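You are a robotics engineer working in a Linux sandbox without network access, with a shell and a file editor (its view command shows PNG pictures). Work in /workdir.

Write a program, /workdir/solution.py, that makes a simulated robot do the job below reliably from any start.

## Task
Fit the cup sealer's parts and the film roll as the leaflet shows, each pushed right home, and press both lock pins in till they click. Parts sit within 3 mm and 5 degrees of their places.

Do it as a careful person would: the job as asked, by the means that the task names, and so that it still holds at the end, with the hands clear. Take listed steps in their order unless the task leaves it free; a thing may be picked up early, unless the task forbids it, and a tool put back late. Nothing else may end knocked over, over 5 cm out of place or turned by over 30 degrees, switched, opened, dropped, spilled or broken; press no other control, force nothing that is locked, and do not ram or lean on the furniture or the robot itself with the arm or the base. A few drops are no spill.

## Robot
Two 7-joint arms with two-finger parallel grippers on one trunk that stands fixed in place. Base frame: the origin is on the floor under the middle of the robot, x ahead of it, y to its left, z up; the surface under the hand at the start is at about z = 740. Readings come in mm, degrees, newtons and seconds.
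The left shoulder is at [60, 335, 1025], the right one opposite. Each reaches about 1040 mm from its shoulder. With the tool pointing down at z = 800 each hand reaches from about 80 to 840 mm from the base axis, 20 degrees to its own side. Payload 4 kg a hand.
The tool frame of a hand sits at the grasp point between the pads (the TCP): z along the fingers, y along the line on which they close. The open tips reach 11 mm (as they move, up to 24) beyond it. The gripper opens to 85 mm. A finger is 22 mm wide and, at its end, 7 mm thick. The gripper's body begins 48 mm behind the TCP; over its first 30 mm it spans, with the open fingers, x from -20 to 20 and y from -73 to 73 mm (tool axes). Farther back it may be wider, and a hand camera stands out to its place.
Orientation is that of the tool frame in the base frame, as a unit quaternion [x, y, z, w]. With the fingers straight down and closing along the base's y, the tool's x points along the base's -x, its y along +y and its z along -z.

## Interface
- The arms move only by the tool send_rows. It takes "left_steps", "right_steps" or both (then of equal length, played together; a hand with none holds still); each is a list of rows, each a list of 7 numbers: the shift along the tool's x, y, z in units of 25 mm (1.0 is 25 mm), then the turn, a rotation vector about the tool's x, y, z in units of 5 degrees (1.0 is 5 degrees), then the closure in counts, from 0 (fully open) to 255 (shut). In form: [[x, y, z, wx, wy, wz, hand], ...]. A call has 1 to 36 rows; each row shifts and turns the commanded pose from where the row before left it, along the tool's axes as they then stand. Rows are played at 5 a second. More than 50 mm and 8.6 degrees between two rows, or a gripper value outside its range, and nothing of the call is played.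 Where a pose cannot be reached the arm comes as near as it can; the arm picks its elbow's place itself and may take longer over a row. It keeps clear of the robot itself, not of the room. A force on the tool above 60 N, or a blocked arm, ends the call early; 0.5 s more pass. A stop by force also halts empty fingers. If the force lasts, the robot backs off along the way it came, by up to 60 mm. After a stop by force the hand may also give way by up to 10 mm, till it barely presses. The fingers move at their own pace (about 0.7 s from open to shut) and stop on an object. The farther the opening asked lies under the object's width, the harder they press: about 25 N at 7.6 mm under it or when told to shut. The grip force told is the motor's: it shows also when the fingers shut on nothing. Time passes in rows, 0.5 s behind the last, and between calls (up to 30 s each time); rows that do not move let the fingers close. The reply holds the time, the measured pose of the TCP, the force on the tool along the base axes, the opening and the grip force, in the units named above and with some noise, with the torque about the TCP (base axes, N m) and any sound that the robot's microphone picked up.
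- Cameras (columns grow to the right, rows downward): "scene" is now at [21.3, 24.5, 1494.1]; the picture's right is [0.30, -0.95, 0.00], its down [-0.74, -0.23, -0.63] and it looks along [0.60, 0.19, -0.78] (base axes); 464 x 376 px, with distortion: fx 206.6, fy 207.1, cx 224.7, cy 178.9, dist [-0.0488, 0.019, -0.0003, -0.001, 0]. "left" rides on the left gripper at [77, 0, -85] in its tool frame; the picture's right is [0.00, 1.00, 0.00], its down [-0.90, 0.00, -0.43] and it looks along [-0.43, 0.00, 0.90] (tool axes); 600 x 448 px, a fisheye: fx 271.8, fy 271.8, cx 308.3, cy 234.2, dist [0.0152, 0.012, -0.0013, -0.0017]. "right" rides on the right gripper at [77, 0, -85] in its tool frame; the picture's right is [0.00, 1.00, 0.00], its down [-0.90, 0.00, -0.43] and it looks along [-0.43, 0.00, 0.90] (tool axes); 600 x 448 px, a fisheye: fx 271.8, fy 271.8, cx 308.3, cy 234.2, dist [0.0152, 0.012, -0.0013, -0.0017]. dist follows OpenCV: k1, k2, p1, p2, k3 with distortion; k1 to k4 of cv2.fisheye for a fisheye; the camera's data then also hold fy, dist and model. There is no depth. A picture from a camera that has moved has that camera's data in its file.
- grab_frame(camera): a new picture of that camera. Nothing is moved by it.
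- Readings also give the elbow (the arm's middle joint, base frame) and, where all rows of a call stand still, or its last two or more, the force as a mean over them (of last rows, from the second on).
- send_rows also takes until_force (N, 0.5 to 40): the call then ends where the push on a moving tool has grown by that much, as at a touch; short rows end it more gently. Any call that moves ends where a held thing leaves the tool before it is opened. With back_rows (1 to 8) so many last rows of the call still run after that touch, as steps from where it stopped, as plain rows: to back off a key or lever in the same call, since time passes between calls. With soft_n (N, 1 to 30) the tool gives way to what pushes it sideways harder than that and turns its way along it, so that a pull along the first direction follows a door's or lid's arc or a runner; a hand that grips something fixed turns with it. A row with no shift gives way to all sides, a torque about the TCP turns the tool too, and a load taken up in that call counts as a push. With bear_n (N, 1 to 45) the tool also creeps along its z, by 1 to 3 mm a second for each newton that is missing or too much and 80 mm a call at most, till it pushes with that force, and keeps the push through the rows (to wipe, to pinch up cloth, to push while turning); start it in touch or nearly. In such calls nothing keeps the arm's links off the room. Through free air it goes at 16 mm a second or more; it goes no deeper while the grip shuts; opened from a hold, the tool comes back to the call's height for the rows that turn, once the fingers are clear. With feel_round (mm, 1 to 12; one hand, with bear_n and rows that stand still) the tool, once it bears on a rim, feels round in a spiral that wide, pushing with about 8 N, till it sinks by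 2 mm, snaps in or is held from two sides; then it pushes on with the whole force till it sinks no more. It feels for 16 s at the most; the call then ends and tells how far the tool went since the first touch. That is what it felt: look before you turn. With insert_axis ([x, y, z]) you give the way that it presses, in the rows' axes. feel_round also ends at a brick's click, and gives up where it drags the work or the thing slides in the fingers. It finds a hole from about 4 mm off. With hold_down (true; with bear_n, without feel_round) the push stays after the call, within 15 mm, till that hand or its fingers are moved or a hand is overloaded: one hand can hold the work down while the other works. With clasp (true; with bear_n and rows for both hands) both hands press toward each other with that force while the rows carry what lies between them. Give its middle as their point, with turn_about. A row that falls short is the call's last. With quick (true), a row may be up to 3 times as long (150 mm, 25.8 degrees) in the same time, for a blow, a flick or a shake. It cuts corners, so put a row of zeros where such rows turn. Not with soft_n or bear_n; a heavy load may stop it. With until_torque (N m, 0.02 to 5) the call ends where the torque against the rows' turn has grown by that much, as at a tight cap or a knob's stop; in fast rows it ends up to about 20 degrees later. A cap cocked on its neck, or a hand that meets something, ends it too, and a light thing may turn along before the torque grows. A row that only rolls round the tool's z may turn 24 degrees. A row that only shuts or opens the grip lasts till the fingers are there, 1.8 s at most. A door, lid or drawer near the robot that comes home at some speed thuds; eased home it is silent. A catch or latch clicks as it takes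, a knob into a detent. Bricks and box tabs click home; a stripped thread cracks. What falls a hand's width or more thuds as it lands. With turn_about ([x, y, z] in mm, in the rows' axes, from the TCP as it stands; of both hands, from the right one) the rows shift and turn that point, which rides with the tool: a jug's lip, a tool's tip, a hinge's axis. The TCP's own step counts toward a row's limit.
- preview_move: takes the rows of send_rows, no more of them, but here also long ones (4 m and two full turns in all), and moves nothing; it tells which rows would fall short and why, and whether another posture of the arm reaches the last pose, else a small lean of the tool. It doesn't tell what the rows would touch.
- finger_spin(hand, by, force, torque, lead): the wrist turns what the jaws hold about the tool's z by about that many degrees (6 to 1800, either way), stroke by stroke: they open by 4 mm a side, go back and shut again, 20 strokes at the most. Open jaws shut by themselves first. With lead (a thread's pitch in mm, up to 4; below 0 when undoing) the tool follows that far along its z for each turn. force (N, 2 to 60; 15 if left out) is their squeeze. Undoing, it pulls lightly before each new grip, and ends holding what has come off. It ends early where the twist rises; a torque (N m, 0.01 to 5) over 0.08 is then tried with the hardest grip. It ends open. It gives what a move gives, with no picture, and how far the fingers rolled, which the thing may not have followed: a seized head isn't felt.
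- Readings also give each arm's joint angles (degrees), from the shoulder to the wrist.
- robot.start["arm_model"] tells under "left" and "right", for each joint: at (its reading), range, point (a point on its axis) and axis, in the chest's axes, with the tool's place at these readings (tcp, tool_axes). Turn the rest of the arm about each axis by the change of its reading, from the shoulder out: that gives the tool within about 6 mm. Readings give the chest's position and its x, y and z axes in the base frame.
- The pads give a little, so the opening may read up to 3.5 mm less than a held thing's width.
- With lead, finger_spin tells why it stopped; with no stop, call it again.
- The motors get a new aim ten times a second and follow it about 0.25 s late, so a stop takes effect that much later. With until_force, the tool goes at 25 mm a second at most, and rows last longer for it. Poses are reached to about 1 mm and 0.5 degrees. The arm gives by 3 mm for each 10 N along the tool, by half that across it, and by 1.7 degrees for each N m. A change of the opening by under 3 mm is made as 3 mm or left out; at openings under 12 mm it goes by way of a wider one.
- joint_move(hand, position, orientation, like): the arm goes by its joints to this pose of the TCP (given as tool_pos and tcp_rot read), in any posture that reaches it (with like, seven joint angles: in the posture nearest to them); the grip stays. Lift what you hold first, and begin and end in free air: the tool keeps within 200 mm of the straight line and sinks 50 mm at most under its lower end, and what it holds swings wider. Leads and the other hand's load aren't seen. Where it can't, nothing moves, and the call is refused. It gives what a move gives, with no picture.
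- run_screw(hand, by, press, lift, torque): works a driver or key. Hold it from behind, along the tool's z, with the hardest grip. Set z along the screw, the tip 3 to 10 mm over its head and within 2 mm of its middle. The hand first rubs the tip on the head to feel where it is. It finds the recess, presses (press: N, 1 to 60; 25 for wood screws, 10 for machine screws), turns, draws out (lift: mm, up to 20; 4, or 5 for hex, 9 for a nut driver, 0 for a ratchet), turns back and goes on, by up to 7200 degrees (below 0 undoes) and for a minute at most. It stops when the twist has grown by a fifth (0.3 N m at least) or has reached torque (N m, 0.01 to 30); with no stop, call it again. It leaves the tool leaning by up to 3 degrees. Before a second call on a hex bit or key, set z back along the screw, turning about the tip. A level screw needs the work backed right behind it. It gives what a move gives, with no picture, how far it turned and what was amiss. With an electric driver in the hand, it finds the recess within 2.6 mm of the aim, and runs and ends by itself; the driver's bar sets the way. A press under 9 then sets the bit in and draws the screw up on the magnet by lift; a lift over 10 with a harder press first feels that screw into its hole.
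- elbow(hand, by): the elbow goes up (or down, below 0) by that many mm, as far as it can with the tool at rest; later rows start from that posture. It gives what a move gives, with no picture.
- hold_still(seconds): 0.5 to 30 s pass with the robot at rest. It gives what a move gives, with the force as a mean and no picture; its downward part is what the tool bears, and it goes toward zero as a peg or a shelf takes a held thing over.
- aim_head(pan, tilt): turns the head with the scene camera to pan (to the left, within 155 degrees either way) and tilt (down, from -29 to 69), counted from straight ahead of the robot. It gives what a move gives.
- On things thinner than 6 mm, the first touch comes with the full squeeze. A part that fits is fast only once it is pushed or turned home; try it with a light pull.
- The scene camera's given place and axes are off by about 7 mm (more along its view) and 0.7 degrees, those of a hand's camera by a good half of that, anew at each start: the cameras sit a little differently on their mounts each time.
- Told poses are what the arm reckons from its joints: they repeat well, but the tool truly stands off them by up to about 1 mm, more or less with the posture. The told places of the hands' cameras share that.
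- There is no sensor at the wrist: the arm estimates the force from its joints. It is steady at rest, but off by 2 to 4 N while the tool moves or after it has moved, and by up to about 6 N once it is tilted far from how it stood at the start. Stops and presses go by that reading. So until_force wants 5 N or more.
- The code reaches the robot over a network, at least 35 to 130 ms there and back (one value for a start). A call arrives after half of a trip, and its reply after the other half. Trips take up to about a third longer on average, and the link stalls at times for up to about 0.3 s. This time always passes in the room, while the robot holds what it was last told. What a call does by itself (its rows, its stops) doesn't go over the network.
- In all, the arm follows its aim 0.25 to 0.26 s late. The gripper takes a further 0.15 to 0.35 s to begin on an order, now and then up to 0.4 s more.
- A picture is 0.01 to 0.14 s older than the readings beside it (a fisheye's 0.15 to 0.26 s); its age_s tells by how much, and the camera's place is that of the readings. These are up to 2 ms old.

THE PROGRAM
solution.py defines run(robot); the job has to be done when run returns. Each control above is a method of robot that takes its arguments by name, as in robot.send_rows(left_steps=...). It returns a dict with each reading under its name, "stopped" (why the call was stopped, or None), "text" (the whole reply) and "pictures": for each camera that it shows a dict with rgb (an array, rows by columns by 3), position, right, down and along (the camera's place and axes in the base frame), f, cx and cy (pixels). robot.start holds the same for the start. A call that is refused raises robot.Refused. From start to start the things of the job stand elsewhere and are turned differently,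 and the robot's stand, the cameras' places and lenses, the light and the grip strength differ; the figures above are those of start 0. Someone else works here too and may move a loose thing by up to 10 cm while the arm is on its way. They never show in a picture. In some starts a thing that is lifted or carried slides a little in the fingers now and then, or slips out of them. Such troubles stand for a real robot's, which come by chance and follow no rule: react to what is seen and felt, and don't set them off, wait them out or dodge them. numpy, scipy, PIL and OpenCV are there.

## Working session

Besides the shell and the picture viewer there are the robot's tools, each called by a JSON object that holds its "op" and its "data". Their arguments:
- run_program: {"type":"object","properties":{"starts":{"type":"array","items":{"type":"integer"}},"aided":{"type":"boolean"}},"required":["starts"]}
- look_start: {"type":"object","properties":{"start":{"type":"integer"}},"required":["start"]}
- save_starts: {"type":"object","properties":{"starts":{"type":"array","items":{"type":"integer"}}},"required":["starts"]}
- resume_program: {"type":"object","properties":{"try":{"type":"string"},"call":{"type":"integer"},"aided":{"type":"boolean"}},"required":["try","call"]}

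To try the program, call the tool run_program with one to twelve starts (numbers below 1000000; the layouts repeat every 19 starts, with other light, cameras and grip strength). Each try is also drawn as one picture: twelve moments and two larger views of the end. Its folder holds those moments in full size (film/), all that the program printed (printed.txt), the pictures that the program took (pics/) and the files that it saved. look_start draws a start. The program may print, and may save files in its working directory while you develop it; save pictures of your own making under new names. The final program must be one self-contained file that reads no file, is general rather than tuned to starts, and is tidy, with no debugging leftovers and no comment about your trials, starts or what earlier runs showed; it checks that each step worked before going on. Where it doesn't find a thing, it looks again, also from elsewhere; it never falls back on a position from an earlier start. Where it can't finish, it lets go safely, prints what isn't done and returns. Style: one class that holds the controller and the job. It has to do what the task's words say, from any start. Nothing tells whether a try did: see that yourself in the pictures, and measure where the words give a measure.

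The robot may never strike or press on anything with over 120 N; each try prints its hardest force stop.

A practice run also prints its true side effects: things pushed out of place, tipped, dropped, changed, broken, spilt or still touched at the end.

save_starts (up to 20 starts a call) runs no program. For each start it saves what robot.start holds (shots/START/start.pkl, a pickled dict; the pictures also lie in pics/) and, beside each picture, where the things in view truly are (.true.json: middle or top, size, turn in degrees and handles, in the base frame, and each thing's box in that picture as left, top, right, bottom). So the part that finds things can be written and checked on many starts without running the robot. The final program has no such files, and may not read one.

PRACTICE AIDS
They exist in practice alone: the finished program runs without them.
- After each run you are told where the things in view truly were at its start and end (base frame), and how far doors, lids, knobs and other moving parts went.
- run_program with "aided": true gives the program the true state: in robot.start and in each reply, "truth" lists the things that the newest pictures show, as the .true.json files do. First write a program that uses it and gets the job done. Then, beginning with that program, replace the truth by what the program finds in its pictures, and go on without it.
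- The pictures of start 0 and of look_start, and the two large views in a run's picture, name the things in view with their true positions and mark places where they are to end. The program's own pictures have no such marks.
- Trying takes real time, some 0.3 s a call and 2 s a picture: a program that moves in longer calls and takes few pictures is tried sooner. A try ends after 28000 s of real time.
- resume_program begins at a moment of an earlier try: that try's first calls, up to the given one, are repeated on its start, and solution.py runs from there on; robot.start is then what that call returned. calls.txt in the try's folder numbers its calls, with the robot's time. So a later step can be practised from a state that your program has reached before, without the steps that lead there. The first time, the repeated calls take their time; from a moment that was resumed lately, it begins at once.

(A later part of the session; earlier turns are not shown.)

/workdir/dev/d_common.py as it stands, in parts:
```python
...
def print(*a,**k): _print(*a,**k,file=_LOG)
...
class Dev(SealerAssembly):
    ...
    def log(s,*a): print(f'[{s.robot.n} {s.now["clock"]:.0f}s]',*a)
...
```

{"op": "run_program", "data": {"starts": [19,36,27,35,30,20,21,23,25,29,32,33], "aided": true}}

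```text
start 19: the program ran to its end; ended at 1386 s after 844 calls; force stops 0; side effects: none; picture: runs/012_start19/film.png
truly, at the start (base frame, mm): cup sealer middle [523.0, 112.0, 938.0], turned 176.0 degrees; drip pan middle [348.0, -143.0, 755.0], turned -90.0 degrees; cup ring middle [411.0, -263.0, 757.0], turned -90.0 degrees; guide roller middle [516.0, -120.0, 813.0], turned -90.0 degrees; guide roller middle [516.0, -185.0, 813.0], turned -90.0 degrees; inner reel disc middle [501.0, 480.0, 783.0], turned -90.0 degrees; sealing film roll middle [416.0, 360.0, 811.0], turned -90.0 degrees; outer reel disc middle [327.0, 512.0, 767.0], turned -165.0 degrees; take-up spool middle [622.0, -218.0, 816.0], turned -135.0 degrees; lock pin middle [268.0, 407.0, 768.0], turned -75.0 degrees; lock pin middle [272.0, 257.0, 762.0], turned -148.0 degrees
truly, at the end (base frame, mm): cup sealer middle [489.0, 126.0, 938.0], turned -170.0 degrees; drip pan middle [474.0, 216.0, 765.0], turned -170.0 degrees; cup ring middle [476.0, 197.0, 879.0], turned -40.0 degrees; guide roller middle [419.0, 55.0, 895.0], turned 10.0 degrees; inner reel disc middle [620.0, 67.0, 979.0], turned 10.0 degrees; sealing film roll middle [614.0, 100.0, 978.0], turned 10.0 degrees; outer reel disc middle [603.0, 159.0, 979.0], turned -170.0 degrees; take-up spool middle [381.0, 63.0, 979.0], turned 10.0 degrees; lock pin middle [268.0, 407.0, 768.0], turned -75.0 degrees; lock pin middle [596.0, 185.0, 1000.0], turned -90.0 degrees
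drip pan: the sealer may have been shifted
   REFUSED joint_move it found no way there; nothing moved
left guide roller: the left hand finds no way to the place of the left guide roller
film roll: the sealer may have been shifted
left lock pin: it is not right home
Not done: left lock pin, right lock pin

start 36: the program ran to its end; ended at 1182 s after 763 calls; force stops 0; side effects: none; picture: runs/012_start36/film.png
truly, at the start (base frame, mm): cup sealer middle [663.0, 0.0, 938.0], turned -172.0 degrees; drip pan middle [398.0, -243.0, 755.0], turned -90.0 degrees; cup ring middle [461.0, -363.0, 757.0], turned -90.0 degrees; guide roller middle [566.0, -220.0, 813.0], turned -90.0 degrees; guide roller middle [566.0, -285.0, 813.0], turned -90.0 degrees; inner reel disc middle [533.0, 385.0, 783.0], turned -92.0 degrees; sealing film roll middle [444.0, 269.0, 811.0], turned -92.0 degrees; outer reel disc middle [364.0, 392.0, 767.0], turned -92.0 degrees; take-up spool middle [571.0, -375.0, 822.0], turned -90.0 degrees; lock pin middle [360.0, 232.0, 768.0], turned 150.0 degrees; lock pin middle [332.0, 154.0, 762.0], turned -43.0 degrees; right sealer tray middle [466.0, -305.0, 758.0], turned -90.0 degrees
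truly, at the end (base frame, mm): cup sealer middle [634.0, 4.0, 938.0], turned -160.0 degrees; drip pan middle [603.0, 90.0, 765.0], turned -160.0 degrees; cup ring middle [609.0, 72.0, 879.0], turned -149.0 degrees; guide roller middle [577.0, -78.0, 895.0], turned -160.0 degrees; guide roller middle [731.0, -21.0, 895.0], turned 20.0 degrees; inner reel disc middle [773.0, -31.0, 979.0], turned 20.0 degrees; sealing film roll middle [761.0, -1.0, 978.0], turned 21.0 degrees; outer reel disc middle [740.0, 56.0, 979.0], turned -160.0 degrees; take-up spool middle [538.0, -77.0, 979.0], turned 20.0 degrees; lock pin middle [509.0, 1.0, 989.0], turned -145.0 degrees; lock pin middle [731.0, 83.0, 989.0], turned 8.0 degrees
truly, parts that move: door lever turns from 0 (shut) to 40 (open) degrees: -0 at the start, -0 to -0 on the way, -0 at the end
   REFUSED joint_move it found no way there; nothing moved
left lock pin: the pin does not go in as it should
All parts are fitted.

start 27: the program ran to its end; ended at 348 s after 135 calls; force stops 0; side effects: none; picture: runs/012_start27/film.png
truly, at the start (base frame, mm): cup sealer middle [474.0, -4.0, 938.0], turned -91.0 degrees; drip pan middle [354.0, -245.0, 755.0], turned 93.0 degrees; cup ring middle [400.0, -379.0, 757.0], turned 87.0 degrees; guide roller middle [516.0, -220.0, 813.0], turned -90.0 degrees; guide roller middle [516.0, -285.0, 813.0], turned -90.0 degrees; inner reel disc middle [501.0, 380.0, 783.0], turned -90.0 degrees; sealing film roll middle [416.0, 260.0, 811.0], turned -90.0 degrees; outer reel disc middle [319.0, 416.0, 767.0], turned 83.0 degrees; take-up spool middle [521.0, -375.0, 822.0], turned -90.0 degrees; lock pin middle [273.0, 305.0, 768.0],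 turned -30.0 degrees; lock pin middle [280.0, 35.0, 762.0], turned -175.0 degrees; right sealer tray middle [416.0, -305.0, 758.0], turned -90.0 degrees
truly, at the end (base frame, mm): cup sealer middle [477.0, 13.0, 938.0], turned -97.0 degrees; drip pan middle [350.0, -245.0, 755.0], turned 93.0 degrees; cup ring middle [400.0, -379.0, 757.0], turned 87.0 degrees; guide roller middle [516.0, -220.0, 813.0], turned -90.0 degrees; guide roller middle [516.0, -285.0, 813.0], turned -90.0 degrees; inner reel disc middle [501.0, 380.0, 783.0], turned -90.0 degrees; sealing film roll middle [416.0, 260.0, 811.0], turned -90.0 degrees; outer reel disc middle [319.0, 416.0, 767.0], turned 83.0 degrees; take-up spool middle [521.0, -375.0, 822.0], turned -90.0 degrees; lock pin middle [273.0, 305.0, 768.0], turned -30.0 degrees; lock pin middle [280.0, 35.0, 762.0], turned -175.0 degrees
drip pan: the sealer may have been shifted
   REFUSED joint_move it found no way there; nothing moved
drip pan: the right hand finds no way to the place of the drip pan
drip pan: no hand finds a way to pick it and fit it
Not done: drip pan, cup ring, left guide roller, right guide roller, inner reel disc, film roll, outer reel disc, take-up spool, left lock pin, right lock pin

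start 35: the program ran to its end; ended at 890 s after 495 calls; force stops 0; side effects: cs roll on the floor; cs pin0 on the floor; picture: runs/012_start35/film.png
truly, at the start (base frame, mm): cup sealer middle [562.0, 61.0, 938.0], turned -92.0 degrees; drip pan middle [448.0, -193.0, 755.0], turned -90.0 degrees; cup ring middle [511.0, -313.0, 757.0], turned -90.0 degrees; guide roller middle [616.0, -170.0, 813.0], turned -90.0 degrees; guide roller middle [616.0, -235.0, 813.0], turned -90.0 degrees; inner reel disc middle [601.0, 430.0, 783.0], turned -90.0 degrees; sealing film roll middle [516.0, 310.0, 811.0], turned -90.0 degrees; outer reel disc middle [401.0, 466.0, 767.0], turned 51.0 degrees; take-up spool middle [800.0, -150.0, 816.0], turned -123.0 degrees; lock pin middle [345.0, 240.0, 762.0], turned -59.0 degrees; lock pin middle [366.0, 69.0, 762.0], turned -157.0 degrees
truly, at the end (base frame, mm): cup sealer middle [562.0, 61.0, 938.0], turned -92.0 degrees; drip pan middle [473.0, 64.0, 765.0], turned -92.0 degrees; cup ring middle [490.0, 64.0, 879.0], turned -28.0 degrees; guide roller middle [617.0, -22.0, 895.0], turned 88.0 degrees; guide roller middle [622.0, 142.0, 895.0], turned 88.0 degrees; inner reel disc middle [647.0, 177.0, 979.0], turned 88.0 degrees; sealing film roll middle [-787.0, 1411.0, 48.0], turned -50.0 degrees; outer reel disc middle [401.0, 466.0, 767.0], turned 51.0 degrees; take-up spool middle [800.0, -150.0, 816.0], turned -123.0 degrees; lock pin middle [366.0, 69.0, 762.0], turned -157.0 degrees
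drip pan: the sealer may have been shifted
left guide roller: the right hand finds no way to the place of the left guide roller
film roll: the roll is not on the sealer
film roll: no hand finds a way to pick it and fit it
Not done: film roll, outer reel disc, take-up spool, left lock pin, right lock pin

start 30: the program ran to its end; ended at 307 s after 129 calls; force stops 0; side effects: none; picture: runs/012_start30/film.png
truly, at the start (base frame, mm): cup sealer middle [475.0, 101.0, 938.0], turned 1.0 degrees; drip pan middle [398.0, -143.0, 755.0], turned -90.0 degrees; cup ring middle [461.0, -263.0, 757.0], turned -90.0 degrees; guide roller middle [566.0, -120.0, 813.0], turned -90.0 degrees; guide roller middle [566.0, -185.0, 813.0], turned -90.0 degrees; inner reel disc middle [551.0, 480.0, 783.0], turned -90.0 degrees; sealing film roll middle [466.0, 360.0, 811.0], turned -90.0 degrees; outer reel disc middle [351.0, 519.0, 767.0], turned -60.0 degrees; take-up spool middle [768.0, -270.0, 816.0], turned 104.0 degrees; lock pin middle [395.0, 358.0, 768.0], turned -87.0 degrees; lock pin middle [294.0, 282.0, 762.0], turned -97.0 degrees; right sealer tray middle [466.0, -205.0, 758.0], turned -90.0 degrees; left sealer tray middle [466.0, 425.0, 751.0], turned -90.0 degrees
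truly, at the end (base frame, mm): cup sealer middle [475.0, 101.0, 938.0], turned 1.0 degrees; drip pan middle [475.0, 12.0, 765.0], turned 1.0 degrees; cup ring middle [461.0, -263.0, 757.0], turned -90.0 degrees; guide roller middle [566.0, -120.0, 813.0], turned -90.0 degrees; guide roller middle [566.0, -185.0, 813.0], turned -90.0 degrees; inner reel disc middle [551.0, 480.0, 783.0], turned -90.0 degrees; sealing film roll middle [466.0, 360.0, 811.0], turned -90.0 degrees; outer reel disc middle [351.0, 519.0, 767.0], turned -60.0 degrees; take-up spool middle [768.0, -270.0, 816.0], turned 104.0 degrees; lock pin middle [395.0, 358.0, 768.0], turned -87.0 degrees; lock pin middle [294.0, 282.0, 762.0], turned -97.0 degrees
drip pan: the sealer may have been shifted
cup ring: no hand finds a way to pick it and fit it
Not done: cup ring, left guide roller, right guide roller, inner reel disc, film roll, outer reel disc, take-up spool, left lock pin, right lock pin

start 20: the program ran to its end; ended at 709 s after 383 calls; force stops 4, the hardest at 70 N; side effects: none; picture: runs/012_start20/film.png
truly, at the start (base frame, mm): cup sealer middle [477.0, -2.0, 938.0], turned -94.0 degrees; drip pan middle [348.0, -243.0, 755.0], turned -90.0 degrees; cup ring middle [344.0, -379.0, 757.0], turned -79.0 degrees; guide roller middle [516.0, -220.0, 813.0], turned -90.0 degrees; guide roller middle [516.0, -285.0, 813.0], turned -90.0 degrees; inner reel disc middle [485.0, 385.0, 783.0], turned -89.0 degrees; sealing film roll middle [402.0, 263.0, 811.0], turned -89.0 degrees; outer reel disc middle [297.0, 408.0, 767.0], turned 118.0 degrees; take-up spool middle [641.0, -315.0, 816.0], turned 75.0 degrees; lock pin middle [328.0,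 276.0, 768.0], turned 173.0 degrees; lock pin middle [260.0, 257.0, 754.0], turned 97.0 degrees; right sealer tray middle [416.0, -305.0, 758.0], turned -90.0 degrees
truly, at the end (base frame, mm): cup sealer middle [477.0, -2.0, 938.0], turned -94.0 degrees; drip pan middle [388.0, 3.0, 765.0], turned -94.0 degrees; cup ring middle [406.0, 2.0, 879.0], turned 27.0 degrees; guide roller middle [501.0, 93.0, 765.0], turned 93.0 degrees; guide roller middle [540.0, 76.0, 895.0], turned 86.0 degrees; inner reel disc middle [485.0, 385.0, 783.0], turned -89.0 degrees; sealing film roll middle [402.0, 263.0, 811.0], turned -89.0 degrees; outer reel disc middle [297.0, 408.0, 767.0], turned 118.0 degrees; take-up spool middle [641.0, -315.0, 816.0], turned 75.0 degrees; lock pin middle [328.0, 276.0, 768.0], turned 173.0 degrees; lock pin middle [260.0, 257.0, 754.0], turned 97.0 degrees
drip pan: the sealer may have been shifted
   REFUSED joint_move it found no way there; nothing moved
left guide roller: the roller slipped out of the right hand
left guide roller: the roller is not on the sealer
right guide roller: no hand finds a way to pick it and fit it
Not done: right guide roller, inner reel disc, film roll, outer reel disc, take-up spool, left lock pin, right lock pin

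start 21: the program ran to its end; ended at 462 s after 252 calls; force stops 0; side effects: none; picture: runs/012_start21/film.png
truly, at the start (base frame, mm): cup sealer middle [582.0, 89.0, 938.0], turned -90.0 degrees; drip pan middle [448.0, -143.0, 755.0], turned -90.0 degrees; cup ring middle [511.0, -263.0, 757.0], turned -90.0 degrees; guide roller middle [616.0, -120.0, 813.0], turned -90.0 degrees; guide roller middle [616.0, -185.0, 813.0], turned -90.0 degrees; inner reel disc middle [601.0, 480.0, 783.0], turned -90.0 degrees; sealing film roll middle [516.0, 360.0, 811.0], turned -90.0 degrees; outer reel disc middle [431.0, 480.0, 767.0], turned -90.0 degrees; take-up spool middle [621.0, -275.0, 822.0], turned -90.0 degrees; lock pin middle [349.0, 391.0, 762.0], turned 16.0 degrees; lock pin middle [397.0, 372.0, 768.0], turned 14.0 degrees; right sealer tray middle [516.0, -205.0, 758.0], turned -90.0 degrees
truly, at the end (base frame, mm): cup sealer middle [582.0, 89.0, 938.0], turned -90.0 degrees; drip pan middle [492.0, 90.0, 765.0], turned -90.0 degrees; cup ring middle [509.0, 89.0, 879.0], turned -56.0 degrees; guide roller middle [639.0, 171.0, 895.0], turned 90.0 degrees; guide roller middle [479.0, -103.0, 757.0], turned 28.0 degrees; inner reel disc middle [601.0, 480.0, 783.0], turned -90.0 degrees; sealing film roll middle [516.0, 360.0, 811.0], turned -90.0 degrees; outer reel disc middle [431.0, 480.0, 767.0], turned -90.0 degrees; take-up spool middle [621.0, -275.0, 822.0], turned -90.0 degrees; lock pin middle [349.0, 391.0, 762.0], turned 16.0 degrees; lock pin middle [397.0, 372.0, 768.0], turned 14.0 degrees
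left guide roller: the roller slipped out of the right hand
right guide roller: no hand finds a way to pick it and fit it
Not done: right guide roller, inner reel disc, film roll, outer reel disc, take-up spool, left lock pin, right lock pin

start 23: the program ran to its end; ended at 1033 s after 689 calls; force stops 0; side effects: none; picture: runs/012_start23/film.png
truly, at the start (base frame, mm): cup sealer middle [536.0, 62.0, 938.0], turned -90.0 degrees; drip pan middle [398.0, -193.0, 755.0], turned -90.0 degrees; cup ring middle [461.0, -313.0, 757.0], turned -90.0 degrees; guide roller middle [566.0, -170.0, 813.0], turned -90.0 degrees; guide roller middle [566.0, -235.0, 813.0], turned -90.0 degrees; inner reel disc middle [551.0, 430.0, 783.0], turned -90.0 degrees; sealing film roll middle [466.0, 310.0, 811.0], turned -90.0 degrees; outer reel disc middle [399.0, 450.0, 767.0], turned -99.0 degrees; take-up spool middle [722.0, -350.0, 816.0], turned 28.0 degrees; lock pin middle [297.0, 331.0, 762.0], turned 142.0 degrees; lock pin middle [325.0, 184.0, 762.0], turned 174.0 degrees
truly, at the end (base frame, mm): cup sealer middle [536.0, 61.0, 938.0], turned -89.0 degrees; drip pan middle [447.0, 59.0, 765.0], turned -89.0 degrees; cup ring middle [464.0, 60.0, 879.0], turned -40.0 degrees; guide roller middle [595.0, -20.0, 895.0], turned 91.0 degrees; guide roller middle [593.0, 144.0, 895.0], turned 91.0 degrees; inner reel disc middle [616.0, 180.0, 979.0], turned 91.0 degrees; sealing film roll middle [584.0, 180.0, 978.0], turned 91.0 degrees; outer reel disc middle [523.0, 179.0, 979.0], turned 91.0 degrees; take-up spool middle [580.0, -56.0, 979.0], turned -89.0 degrees; lock pin middle [497.0, -58.0, 989.0], turned -35.0 degrees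; lock pin middle [495.0, 179.0, 989.0], turned -46.0 degrees
   REFUSED joint_move it found no way there; nothing moved
film roll: the left hand finds no way to the place of the film roll
All parts are fitted.

start 25: the program ran to its end; ended at 1025 s after 592 calls; force stops 0; side effects: none; picture: runs/012_start25/film.png
truly, at the start (base frame, mm): cup sealer middle [682.0, 108.0, 938.0], turned -89.0 degrees; drip pan middle [498.0, -143.0, 755.0], turned -90.0 degrees; cup ring middle [561.0, -263.0, 757.0], turned -90.0 degrees; guide roller middle [666.0, -120.0, 813.0], turned -90.0 degrees; guide roller middle [666.0, -185.0, 813.0], turned -90.0 degrees; inner reel disc middle [642.0, 484.0, 783.0], turned -88.0 degrees; sealing film roll middle [561.0, 361.0, 811.0], turned -88.0 degrees; outer reel disc middle [440.0, 515.0, 767.0], turned -117.0 degrees; take-up spool middle [614.0, -390.0, 816.0], turned -172.0 degrees; lock pin middle [485.0, 352.0, 768.0], turned 18.0 degrees; lock pin middle [416.0, 313.0, 768.0], turned -55.0 degrees; right sealer tray middle [566.0, -205.0, 758.0], turned -90.0 degrees
truly, at the end (base frame, mm): cup sealer middle [683.0, 109.0, 938.0], turned -89.0 degrees; drip pan middle [592.0, 107.0, 765.0], turned -88.0 degrees; cup ring middle [610.0, 107.0, 879.0], turned -123.0 degrees; guide roller middle [738.0, 192.0, 895.0], turned 91.0 degrees; guide roller middle [740.0, 28.0, 895.0], turned -89.0 degrees; inner reel disc middle [757.0, 228.0, 979.0], turned 91.0 degrees; sealing film roll middle [598.0, -174.0, 794.0], turned 23.0 degrees; outer reel disc middle [440.0, 515.0, 767.0], turned -117.0 degrees; take-up spool middle [614.0, -390.0, 816.0], turned -172.0 degrees; lock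 pin middle [485.0, 352.0, 768.0], turned 18.0 degrees; lock pin middle [416.0, 313.0, 768.0], turned -55.0 degrees; sponge middle [50.0, -718.0, 911.0]
truly, parts that move: dish soap pump slides from 0 (shut) to 15 (open) mm: -0 at the start, -0 to -0 on the way, -0 at the end
inner reel disc: the inner disc is not on the sealer
film roll: the sealer may have been shifted
film roll: the roll slipped out of the left hand
film roll: the roll is no longer where it was seen
film roll: the left hand met something on its way
Not done: film roll, outer reel disc, take-up spool, left lock pin, right lock pin

start 29: the program ran to its end; ended at 1062 s after 663 calls; force stops 0; side effects: none; picture: runs/012_start29/film.png
truly, at the start (base frame, mm): cup sealer middle [490.0, 50.0, 938.0], turned -91.0 degrees; drip pan middle [348.0, -193.0, 755.0], turned -90.0 degrees; cup ring middle [411.0, -313.0, 757.0], turned -90.0 degrees; guide roller middle [516.0, -170.0, 813.0], turned -90.0 degrees; guide roller middle [516.0, -235.0, 813.0], turned -90.0 degrees; inner reel disc middle [493.0, 435.0, 783.0], turned -92.0 degrees; sealing film roll middle [403.0, 318.0, 811.0], turned -92.0 degrees; outer reel disc middle [323.0, 442.0, 767.0], turned -92.0 degrees; take-up spool middle [521.0, -325.0, 822.0], turned -90.0 degrees; lock pin middle [261.0, 350.0, 768.0], turned 116.0 degrees; lock pin middle [330.0, 283.0, 768.0], turned 98.0 degrees; left sealer tray middle [406.0, 383.0, 751.0], turned -92.0 degrees
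truly, at the end (base frame, mm): cup sealer middle [490.0, 50.0, 938.0], turned -91.0 degrees; drip pan middle [401.0, 51.0, 765.0], turned -90.0 degrees; cup ring middle [418.0, 50.0, 879.0], turned -72.0 degrees; guide roller middle [547.0, -32.0, 895.0], turned 89.0 degrees; guide roller middle [549.0, 132.0, 895.0], turned 89.0 degrees; inner reel disc middle [573.0, 167.0, 979.0], turned -91.0 degrees; sealing film roll middle [541.0, 167.0, 978.0], turned 89.0 degrees; outer reel disc middle [480.0, 168.0, 979.0], turned -90.0 degrees; take-up spool middle [532.0, -68.0, 979.0], turned -91.0 degrees; lock pin middle [452.0, 168.0, 989.0], turned -30.0 degrees
left lock pin: the pin is not on the sealer
right lock pin: no hand finds a way to pick it and fit it
Not done: right lock pin

start 32: the program ran to its end; ended at 998 s after 614 calls; force stops 0; side effects: none; picture: runs/012_start32/film.png
truly, at the start (base frame, mm): cup sealer middle [501.0, 54.0, 938.0], turned -93.0 degrees; drip pan middle [348.0, -193.0, 755.0], turned -90.0 degrees; cup ring middle [411.0, -313.0, 757.0], turned -90.0 degrees; guide roller middle [516.0, -170.0, 813.0], turned -90.0 degrees; guide roller middle [516.0, -235.0, 813.0], turned -90.0 degrees; inner reel disc middle [501.0, 430.0, 783.0], turned -90.0 degrees; sealing film roll middle [416.0, 310.0, 811.0], turned -90.0 degrees; outer reel disc middle [350.0, 449.0, 767.0], turned 92.0 degrees; take-up spool middle [521.0, -325.0, 822.0], turned -90.0 degrees; lock pin middle [300.0, 348.0, 768.0], turned 12.0 degrees; lock pin middle [310.0, 68.0, 762.0], turned -30.0 degrees; right sealer tray middle [416.0, -255.0, 758.0], turned -90.0 degrees
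truly, at the end (base frame, mm): cup sealer middle [501.0, 54.0, 938.0], turned -94.0 degrees; drip pan middle [412.0, 60.0, 765.0], turned -94.0 degrees; cup ring middle [430.0, 59.0, 879.0], turned -49.0 degrees; guide roller middle [553.0, -31.0, 895.0], turned 86.0 degrees; guide roller middle [563.0, 133.0, 895.0], turned 86.0 degrees; inner reel disc middle [590.0, 167.0, 979.0], turned -93.0 degrees; sealing film roll middle [376.0, 208.0, 788.0], turned -89.0 degrees; outer reel disc middle [350.0, 449.0, 767.0], turned 92.0 degrees; take-up spool middle [521.0, -325.0, 822.0], turned -90.0 degrees; lock pin middle [300.0, 349.0, 768.0], turned 12.0 degrees; lock pin middle [310.0, 68.0, 762.0], turned -30.0 degrees
   REFUSED joint_move it found no way there; nothing moved
right guide roller: the left hand finds no way to the place of the right guide roller
inner reel disc: the inner disc stands otherwise than planned for
film roll: the roll is not on the sealer
film roll: the right hand met something on its way
film roll: the roll is no longer where it was seen
Not done: film roll, outer reel disc, take-up spool, left lock pin, right lock pin

start 33: the program ran to its end; ended at 738 s after 417 calls; force stops 1, the hardest at 60 N; side effects: none; picture: runs/012_start33/film.png
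truly, at the start (base frame, mm): cup sealer middle [484.0, 99.0, 938.0], turned -88.0 degrees; drip pan middle [348.0, -143.0, 755.0], turned -90.0 degrees; cup ring middle [350.0, -276.0, 757.0], turned 87.0 degrees; guide roller middle [516.0, -120.0, 813.0], turned -90.0 degrees; guide roller middle [516.0, -185.0, 813.0], turned -90.0 degrees; inner reel disc middle [501.0, 480.0, 783.0], turned -90.0 degrees; sealing film roll middle [416.0, 360.0, 811.0], turned -90.0 degrees; outer reel disc middle [341.0, 514.0, 767.0], turned 48.0 degrees; take-up spool middle [643.0, -237.0, 816.0], turned -52.0 degrees; lock pin middle [245.0, 400.0, 762.0], turned -30.0 degrees; lock pin middle [281.0, 229.0, 762.0], turned -81.0 degrees; right sealer tray middle [416.0, -205.0, 758.0], turned -90.0 degrees
truly, at the end (base frame, mm): cup sealer middle [484.0, 99.0, 938.0], turned -88.0 degrees; drip pan middle [395.0, 96.0, 765.0], turned -88.0 degrees; cup ring middle [412.0, 97.0, 879.0], turned 134.0 degrees; guide roller middle [544.0, 19.0, 895.0], turned 92.0 degrees; guide roller middle [539.0, 183.0, 895.0], turned 92.0 degrees; inner reel disc middle [501.0, 480.0, 783.0], turned -90.0 degrees; sealing film roll middle [416.0, 360.0, 811.0], turned -90.0 degrees; outer reel disc middle [341.0, 514.0, 767.0], turned 48.0 degrees; take-up spool middle [643.0, -237.0, 816.0], turned -52.0 degrees; lock pin middle [245.0, 400.0, 762.0], turned -30.0 degrees; lock pin middle [281.0, 229.0, 762.0], turned -81.0 degrees
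drip pan: the sealer may have been shifted
inner reel disc: the inner disc stands otherwise than planned for
Not done: inner reel disc, film roll, outer reel disc, take-up spool, left lock pin, right lock pin
```

```bash
cd /workdir/runs; cat > /workdir/dev/lg.sh <<'E'
#!/bin/bash
# lg.sh run_start from to
sed -n "/$2/,/$3/p" /workdir/runs/$1/log.txt | sed "s/{'until_f': \([0-9]*\)[.0]*}/u\1/; s/ (\(left\|right\) hand): the force on the tool chan.*//; s/  */ /g" | cut -c1-${W:-170} | grep -v "SAVED" | head -${4:-60}
E
chmod +x ../dev/lg.sh; python - <<'E'
import re,glob
for f in sorted(glob.glob('/workdir/runs/012_*/log.txt')):
    step=''
    for l in open(f):
        if 'PLAN' in l: step=l.split('PLAN')[1][:60].split(' n=')[0]
        m=re.search(r'held.*\[(.*)\] (\S+)',l.split(']',1)[-1])
        if m:
            v=[float(a) for a in m[1].split()]
            if max(map(abs,v))>2.6 or abs(float(m[2]))>1: print(f[-15:-8],step,l.strip().replace('held  true-est',''))
E
grep -B1 -A1 "may have been" 012_*/log.txt | grep -v "may have\|^--" | cut -c1-130
```

```text
start20  drip pan left cost 82 tilt 18 w 40 cam up [120 294s]    [-2.7  0.1  4.9] 4
start20  drip pan left cost 82 tilt 18 w 40 cam up [126 303s]    [-2.5 -0.   4.1] 3
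start20  left guide roller right cost 80 tilt 20 w 17.7 cam dn [271 502s]    [ 19.1   0.1 -20.1] 30
start20  left guide roller right cost 80 tilt 20 w 17.7 cam dn [277 507s]    [ 19.3   0.1 -19.5] 30
start21  drip pan left cost 72 tilt 25 w 40 cam up [78 187s]    [-0.9 -0.6  3. ] 3
start21  cup ring right cost 54 tilt 0 w 6.4 cam dn [123 249s]    [-0.1  0.7  4.8] 3
start21  cup ring right cost 54 tilt 0 w 6.4 cam dn [129 255s]    [-0.3  0.9  4.9] 3
start21  cup ring right cost 54 tilt 0 w 6.4 cam dn [135 260s]    [-0.1  1.3  4.9] 3
start23  drip pan left cost 72 tilt 25 w 40 cam up [68 167s]    [-0.7 -0.1  2.1] 2
start23  drip pan left cost 72 tilt 25 w 40 cam up [71 171s]    [-0.2 -0.6  2.1] 2
start23  drip pan left cost 72 tilt 25 w 40 cam up [77 181s]    [-0.7 -0.1  2.2] 2
start25  drip pan left cost 75 tilt 25 w 40 cam up [81 194s]    [-3.6  0.6  3.8] 4
start25  inner reel disc left cost 42 tilt 45 w 4 cam dn [307 503s]    [15.  -0.9 15.4] -0
start25  inner reel disc left cost 42 tilt 45 w 4 cam dn [312 516s]    [ 43.  -11.    3.1] 38
start25  inner reel disc left cost 42 tilt 45 w 4 cam dn [318 521s]    [44.2 -6.   3.2] 40
start25  inner reel disc left cost 51 tilt 45 w 4 cam up [382 625s]    [ 2.2 -0.6  1. ] -3
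start25  inner reel disc left cost 51 tilt 45 w 4 cam up [388 631s]    [ 1.9 -0.3  0.5] -3
start25  film roll left cost 105 tilt 35 w 13.2 cam dn [441 708s]    [-0.6 -2.9 12.5] 5
start25  film roll left cost 105 tilt 35 w 13.2 cam dn [447 721s]    [-8.4  0.2 21.8] -9
start25  film roll left cost 105 tilt 35 w 13.2 cam dn [453 727s]    [-6.9 -2.8 18.5] -6
start27  drip pan right cost 135 tilt 18 w 40 cam up [79 199s]    [-3.   0.6  4.3] 4
start27  drip pan right cost 135 tilt 18 w 40 cam up [85 209s]    [-2.4  0.6  4.7] 4
start29  left guide roller right cost 66 tilt 30 w 17.7 cam dn [186 333s]    [2.2 0.3 4.8] -1
start29  left guide roller right cost 66 tilt 30 w 17.7 cam dn [192 338s]    [ 1.5 -0.3  4.7] -1
start29  film roll right cost 117 tilt 35 w 13.2 cam dn [379 635s]    [-1.4 -0.9  0.7] -2
start29  film roll right cost 117 tilt 35 w 13.2 cam dn [385 640s]    [-1.9 -1.3  0.7] -2
start30  drip pan right cost 89 tilt 18 w 40 cam up [109 274s]    [-0.1  0.4  0.7] 2
start30  drip pan right cost 89 tilt 18 w 40 cam up [115 284s]    [0.5 0.1 0.8] 2
start32  film roll right cost 116 tilt 35 w 13.2 cam dn [458 720s]    [-1.6 -1.   9.2] 6
start32  film roll right cost 116 tilt 35 w 13.2 cam dn [463 731s]    [-3.1 -1.3  9.6] -6
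start32  film roll right cost 116 tilt 35 w 13.2 cam dn [469 736s]    [-3.6 -0.4  9.5] -6
start33  drip pan left cost 87 tilt 25 w 40 cam up [124 304s]    [-1.2  0.1  4.7] 3
start33  drip pan left cost 87 tilt 25 w 40 cam up [130 313s]    [-1.3  0.5  4.1] 3
start33  cup ring left cost 52 tilt 0 w 6.4 cam dn [174 368s]    [-0.5 -0.2  3.4] 2
start33  cup ring left cost 52 tilt 0 w 6.4 cam dn [180 373s]    [-0.8  0.2  4.3] 2
start33  cup ring left cost 52 tilt 0 w 6.4 cam dn [186 378s]    [-1.1 -0.2  4.4] 2
start33  right guide roller right cost 68 tilt 40 w 17.7 cam dn [291 530s]    [-3.1 -0.5  2.1] -3
start33  right guide roller right cost 68 tilt 40 w 17.7 cam dn [297 535s]    [-2.6 -0.   2.3] -3
start36  left lock pin left cost 53 tilt 30 w 16 cam dn [590 966s]    [ 1.4  0.2 -3.3] -1
start36  left lock pin left cost 53 tilt 30 w 16 cam dn [594 973s]    [ 1.1  0.3 -3.3] 1
start36  left lock pin left cost 53 tilt 30 w 16 cam dn [600 978s]    [ 0.6  0.1 -3.3] 1
start36  left lock pin left cost 53 tilt 30 w 16 cam dn [606 983s]    [ 1.1 -0.5 -3.7] 1
start36  left lock pin left cost 53 tilt 30 w 16 cam dn [620 998s]    [-1.1 -0.9 -6. ] -0
start36  left lock pin left cost 53 tilt 30 w 16 cam dn [626 1003s]    [-0.7 -0.  -6. ] 1
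start36  left lock pin left cost 53 tilt 30 w 16 cam dn [632 1008s]    [-1.2 -0.1 -5.9] 1
start36  right lock pin left cost 28 tilt 30 w 16 cam dn [739 1149s]    [-0.3  0.1 -2.9] -0
start36  right lock pin left cost 28 tilt 30 w 16 cam dn [745 1155s]    [ 0.2 -0.1 -3.2] 1
start36  right lock pin left cost 28 tilt 30 w 16 cam dn [751 1159s]    [ 0.  -0.4 -3. ] -0
012_start19/log.txt-[76 187s]   sealer [ 0.  -0.1  0.2  0. ] 0.37/50
012_start19/log.txt-[102 242s]   SEALER AGAIN [525.43 112.4  175.36] 0.62 0.62 0.62 0.18
012_start19/log.txt-[557 953s]   sealer [ 0.5  0.  -0.7  0. ] 0.51/308
012_start19/log.txt-[581 1006s]   SEALER AGAIN [ 490.88  126.93 -169.87] 0.71 0.71 0.17 0.20
012_start20/log.txt-[77 180s]   sealer [ 0.1 -0.4  0.4 -0. ] 0.54/304
012_start20/log.txt-[79 184s]   route left 5 [24.86 40.  ] 3.5s
012_start25/log.txt-[453 727s]   sealer [-0.   0.1  0.2  0. ] 0.35/567
012_start25/log.txt-[481 796s]   SEALER AGAIN [682.4  110.52 -89.55] 0.45 0.45 0.45 0.18
012_start27/log.txt-[85 209s]   sealer [-0.3 -0.3 -0.   0. ] 0.34/187
012_start27/log.txt-[116 280s]   SEALER AGAIN [476.77  12.6  -96.98] 0.65 0.65 0.21 0.65
012_start30/log.txt-[80 194s]   sealer [ 0.3 -0.6 -0.4  0.1] 0.51/285
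012_start30/log.txt-[105 248s]   SEALER AGAIN [474.1   99.86   1.25] 0.67 0.67 0.67 0.23
012_start33/log.txt-[82 190s]   sealer [-0.1 -0.3  0.5  0. ] 0.53/331
012_start33/log.txt-[114 262s]   SEALER AGAIN [483.3   99.68 -88.46] 0.50 0.49 0.15 0.15
012_start35/log.txt-[86 209s]   sealer [ 0.  -0.2 -0.  -0. ] 0.48/375
012_start35/log.txt-[117 281s]   SEALER AGAIN [561.3   61.68 -91.63] 0.69 0.69 0.18 0.69
```

```bash
cd /workdir/dev; ./lg.sh 012_start20 "PLAN left guide" "FAILED" 70; echo; ./lg.sh 012_start21 "PLAN left guide" "PLAN left guide" 14; grep -h "found" ../runs/012_start21/log.txt | cut -c1-150
```

```text
[197 396s] PLAN left guide roller right cost 64 tilt 20 w 17.7 cam dn n=10 1.9s
[203 406s] track roller [-1.1 -0. 1.4] at [ 516.1 -219.7 746.1] 0.86 0.68 0.78 [82] err [-0. -0.5 -0.6] -0
[209 412s] track roller [-0. 0. 0.1] at [ 516. -219.7 746.2] 0.78 0.75 0.82 [82 98] err [ 0. -0.5 -0.7] -0
[215 418s] track roller [-0.2 0.2 0. ] at [ 515.9 -219.5 746.2] 0.82 0.75 0.85 [ 98 113] err [ 0.2 -0.6 -0.7] -0
[220 423s] grip right 18.0 24.9
[223 425s] send r 40.0mm {} F [-0.7 -0.3 -0.2] at [213.7 48.4 185.9] o 0.0 STOP row 5 (right hand): the held thing left the tool; 
left guide roller: the roller slipped out of the right hand
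[234 447s] found roller [ 517 -219 744] 0.75 missing [] 5s leaflet [array([598.57, 382.12, -0.44])]
[234 447s] PLAN left guide roller right cost 80 tilt 20 w 17.7 cam dn n=10 5.3s
[239 459s] track roller [-0.5 -0.3 2. ] at [ 516.1 -219.5 746. ] 0.40 0.76 0.81 [85] err [-0. -0.5 -0.5] -0
[245 465s] track roller [0. 0.2 0.1] at [ 516.1 -219.3 746.2] 0.81 0.75 0.87 [ 85 104] err [-0.1 -0.7 -0.7] -0
[251 470s] track roller [-0.2 -0. 0. ] at [ 515.9 -219.3 746.2] 0.87 0.73 0.89 [104 119] err [ 0.1 -0.7 -0.7] -0
[256 475s] grip right 18.0 25.1
[262 481s] held true-est [-0.3 -0.4 0.8] -0
[271 502s] held true-est [ 19.1 0.1 -20.1] 30
[271 502s] sealer [-0.3 0.1 0.2 0.1] 0.65/486
[277 507s] held true-est [ 19.3 0.1 -19.5] 30
[277 507s] sealer [-0.1 -0.2 0.4 0.1] 0.70/979
[281 510s] enter rim 146.0 left 153.9
[282 513s] send r 14.9mm u6 F [-1.6 -0.1 -0.7] at [ -82.9 -152.1 162.6] o 17.3 
[283 519s] send r 132.4mm u8 F [-1.5 0.3 -0.4] at [-86.9 -54.6 164.8] o 17.3 STOP row 28
[284 521s] send r 35.0mm u8 F [-1.2 0.3 -0.2] at [-89.2 -48.7 167.2] o 17.3 STOP row 7
[285 523s] send r 29.0mm u8 F [-1.8 -0.1 -0.3] at [-93. -41.1 167.9] o 17.3 STOP row 8
[285 523s] slid left guide roller short 0 left 27.5 felt False
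[286 524s] send r 0.0mm {} F [-1.3 0.2 -0.4] at [-93. -41.1 168. ] o 26.3 {'heard': 'thud'}
[288 529s] PUSH left guide roller
[292 533s] sealer [-0.1 -0.2 0. 0. ] 0.79/482
[297 540s] send r 51.5mm u8 F [-0.3 0.6 0.4] at [-81.1 -41.6 152.5] o 12.2 
[298 544s] send r 20.1mm u8 F [ 0. 0.8 -0.4] at [-80.5 -21.3 152.1] o 12.2 
[298 544s] slid left guide roller short 0 left -14.2 felt False
left guide roller: the roller is not on the sealer
[310 569s] join r 0.0mm {} F [1.2 1.7 1.7] at [432.6 233.4 820.1] o 13.7 STOP ght hand): the arm was blocked (hand on something {'stops so far': 1}
[311 571s] join r 0.0mm {} F [-0. 0.3 2.7] at [435.3 230.9 812.9] o 13.0 STOP ght hand): the force on the tool passed its limit {'stops so far': '2, the hardest at 63 N'}
[312 573s] join r 0.0mm {} F [-1.7 3.1 4.8] at [436.2 231.9 808. ] o 13.7 STOP ght hand): the force on the tool passed its limit {'stops so far': '3, the hardest at 66 N'
[313 574s] join r 0.0mm {} F [-3.4 1.7 5.3] at [438.4 231.2 803.8] o 23.8 STOP ght hand): the force on the tool passed its limit {'stops so far': '4, the hardest at 70 N'
[314 576s] join r 0.0mm {} F [-10.2 -27.3 -12.1] at [427.2 200.9 716.9] o 31.7 STOP ght hand): the force on the tool passed its limit {'stops so far': '5, the hardest at 
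[315 577s] join r 0.0mm {} F [-1.4 -0.8 -1.6] at [430.1 204.9 714.5] o 47.2 STOP ght hand): the arm was blocked; the commanded pose {'stops so far': '6, the hardest at 70
[316 579s] join r 0.0mm {} F [-1.7 0.5 1.4] at [510.7 89.6 548.7] o 47.2 {'stops so far': '6, the hardest at 70 N'}
[317 582s] join r 0.0mm {} F [-1.3 0.2 -1.5] at [ 567.4 -107.5 475.8] o 47.2 {'stops so far': '6, the hardest at 70 N'}
[317 582s] found roller [933 -64 753] LYING 0.67 missing [] 33s leaflet [array([598.57, 382.12, -0.44])]
[317 582s] PLAN left guide roller right cost 76 tilt 20 w 17.7 cam dn n=5 2.9s
[318 613s] send r 0.0mm {} F [-1.4 0.4 -1.3] at [ 567.3 -107.3 475.8] o 36.0 {'stops so far': '6, the hardest at 70 N'}
[319 616s] join r 0.0mm {} F [ 0.3 -1.1 -0.5] at [446.4 21.9 414.7] o 36.0 {'stops so far': '6, the hardest at 70 N'}
[320 618s] join r 0.0mm {} F [-0.5 -0.1 0.1] at [274.5 53.1 242.2] o 36.0 {'stops so far': '6, the hardest at 70 N'}
[321 619s] hold r 0.0mm {'seconds': 0.5} F [-0.3 -0.2 0.2] at [274.6 53.2 242.6] o 36.0 {'stops so far': '6, the hardest at 70 N'}
[322 619s] track roller [-1.8 0.5 2.3] at [ 515.8 -284.4 746.1] 0.00 0.73 0.81 [91] err [ 0.2 -0.6 -0.6] -0
[323 622s] send r 52.7mm u9 F [-1.5 -0.1 -0.3] at [274.8 51.1 189.9] o 36.0 {'stops so far': '6, the hardest at 70 N'}
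[324 623s] send r 0.8mm u9 F [-1.5 0.4 -0.7] at [273.7 51.1 189.8] o 36.0 {'stops so far': '6, the hardest at 70 N'}
[325 624s] send r 0.4mm u9 F [-1.6 0.7 -0.8] at [273.7 51.5 189.8] o 36.0 {'stops so far': '6, the hardest at 70 N'}
[326 624s] send r 0.5mm u9 F [-1.7 0.7 -0.8] at [273.7 51.5 189.9] o 36.0 {'stops so far': '6, the hardest at 70 N'}
[327 625s] hold r 0.0mm {'seconds': 0.5} F [-1.4 0.6 -1. ] at [273.7 51.5 189.9] o 36.0 {'stops so far': '6, the hardest at 70 N'}
[328 625s] track roller [0. 0.1 0.1] at [ 515.8 -284.3 746.2] 0.81 0.73 0.85 [ 91 111] err [ 0.2 -0.8 -0.7] -0
[329 627s] send r 30.9mm u9 F [-2.1 0.4 0.2] at [274.1 51.8 159.7] o 36.0 {'stops so far': '6, the hardest at 70 N'}
[330 628s] send r 0.9mm u9 F [-1.5 0.3 -1. ] at [273.7 51.3 159.3] o 36.0 {'stops so far': '6, the hardest at 70 N'}
[331 629s] send r 0.3mm u9 F [-2. 0.2 -0.7] at [273.3 51. 159. ] o 36.0 {'stops so far': '6, the hardest at 70 N'}
[332 630s] send r 0.6mm u9 F [-2.3 0.3 -0.5] at [274.4 51.2 159. ] o 36.0 {'stops so far': '6, the hardest at 70 N'}
[333 631s] hold r 0.0mm {'seconds': 0.5} F [-2.3 0.3 -0.5] at [274.4 51.1 158.9] o 36.0 {'stops so far': '6, the hardest at 70 N'}
[334 631s] track roller [-0.3 0.3 0.1] at [ 515.5 -284. 746.2] 0.85 0.73 0.87 [111 126] err [ 0.5 -1.1 -0.7] -0
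[335 632s] send r 13.8mm u9 F [-1.7 0.3 0.9] at [273.6 51. 144.8] o 36.0 {'stops so far': '6, the hardest at 70 N'}
[336 633s] send r 0.3mm u9 F [-1.7 0.4 0.4] at [273.7 50.8 144.9] o 36.0 {'stops so far': '6, the hardest at 70 N'}
[337 634s] send r 0.3mm u9 F [-1.8 -0. 0.6] at [273.7 50.9 145.2] o 36.0 {'stops so far': '6, the hardest at 70 N'}
[338 635s] send r 0.0mm {} F [-1.8 -0. 0.6] at [273.6 50.9 145.3] o 18.0 {'stops so far': '6, the hardest at 70 N'}
[338 635s] grip right 18.0 24.6
[339 636s] hold r 0.0mm {'seconds': 0.5} F [-1.9 -0. 0.7] at [273.6 50.9 145.3] o 18.0 {'stops so far': '6, the hardest at 70 N'}
[341 638s] send r 40.0mm {} F [-0.2 -0.3 -1. ] at [273.5 50.6 185.7] o 18.0 {'stops so far': '6, the hardest at 70 N'}
[342 639s] send r 56.5mm {} F [-1. 0.1 -2.5] at [273.5 51.2 241.7] o 18.0 {'stops so far': '6, the hardest at 70 N'}
[343 640s] hold r 0.0mm {'seconds': 0.5} F [-1.1 0.1 -2.3] at [273.4 51.2 241.8] o 18.0 {'stops so far': '6, the hardest at 70 N'}
[344 640s] held true-est [-0.7 -0.7 1.1] -0
[345 644s] join r 0.0mm {} F [-2.2 0.3 -2. ] at [247.7 138.1 385.2] o 18.0 {'stops so far': '6, the hardest at 70 N'}
[346 646s] join r 0.0mm {} F [ 0. -0. -0.7] at [ 6.2 35.5 596.1] o 18.0 {'stops so far': '6, the hardest at 70 N'}

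[145 274s] PLAN left guide roller right cost 56 tilt 40 w 17.7 cam dn n=10 4.2s
[151 284s] track roller [0.9 0. 1.1] at [ 617.4 -184.9 746. ] 0.68 0.71 0.84 [91] err [-1.2 -0.2 -0.5] -0
[157 290s] track roller [-0.1 0. 0.1] at [ 617.2 -184.9 746.2] 0.84 0.68 0.81 [91 91] err [-1. -0.2 -0.7] -0
[163 296s] track roller [-0.3 -0.3 0.2] at [ 617. -185.2 746.3] 0.81 0.45 0.62 [91 86] err [-0.7 0.1 -0.8] -0
[168 301s] grip right 17.6 34.2
[174 307s] held true-est [-0. 0.1 -0.1] -0
[176 311s] join r 0.0mm {} F [-0.4 -0.1 0.5] at [187.1 -66. 250.9] o 0.0 STOP ght hand): the held thing left the tool; the comma {'heard': 'thud'}
left guide roller: the roller slipped out of the right hand
[187 333s] found roller [ 514 -163 752] LYING 0.69 missing [] 31s leaflet [array([720.81, 477.16, 0.12])]
[187 333s] PLAN left guide roller right cost 76 tilt 40 w 17.7 cam dn n=5 1.3s
[42 112s] found spool [ 622 -275  746] 0.74 | outer disc [431 481 746] 0.69 | pan [ 449 -143  745] 0.92 | inner disc [601 481 745] 0.66 | pin [396 372
[187 333s] found roller [ 514 -163  752] LYING 0.69 missing [] 31s leaflet [array([720.81, 477.16,   0.12])]
```

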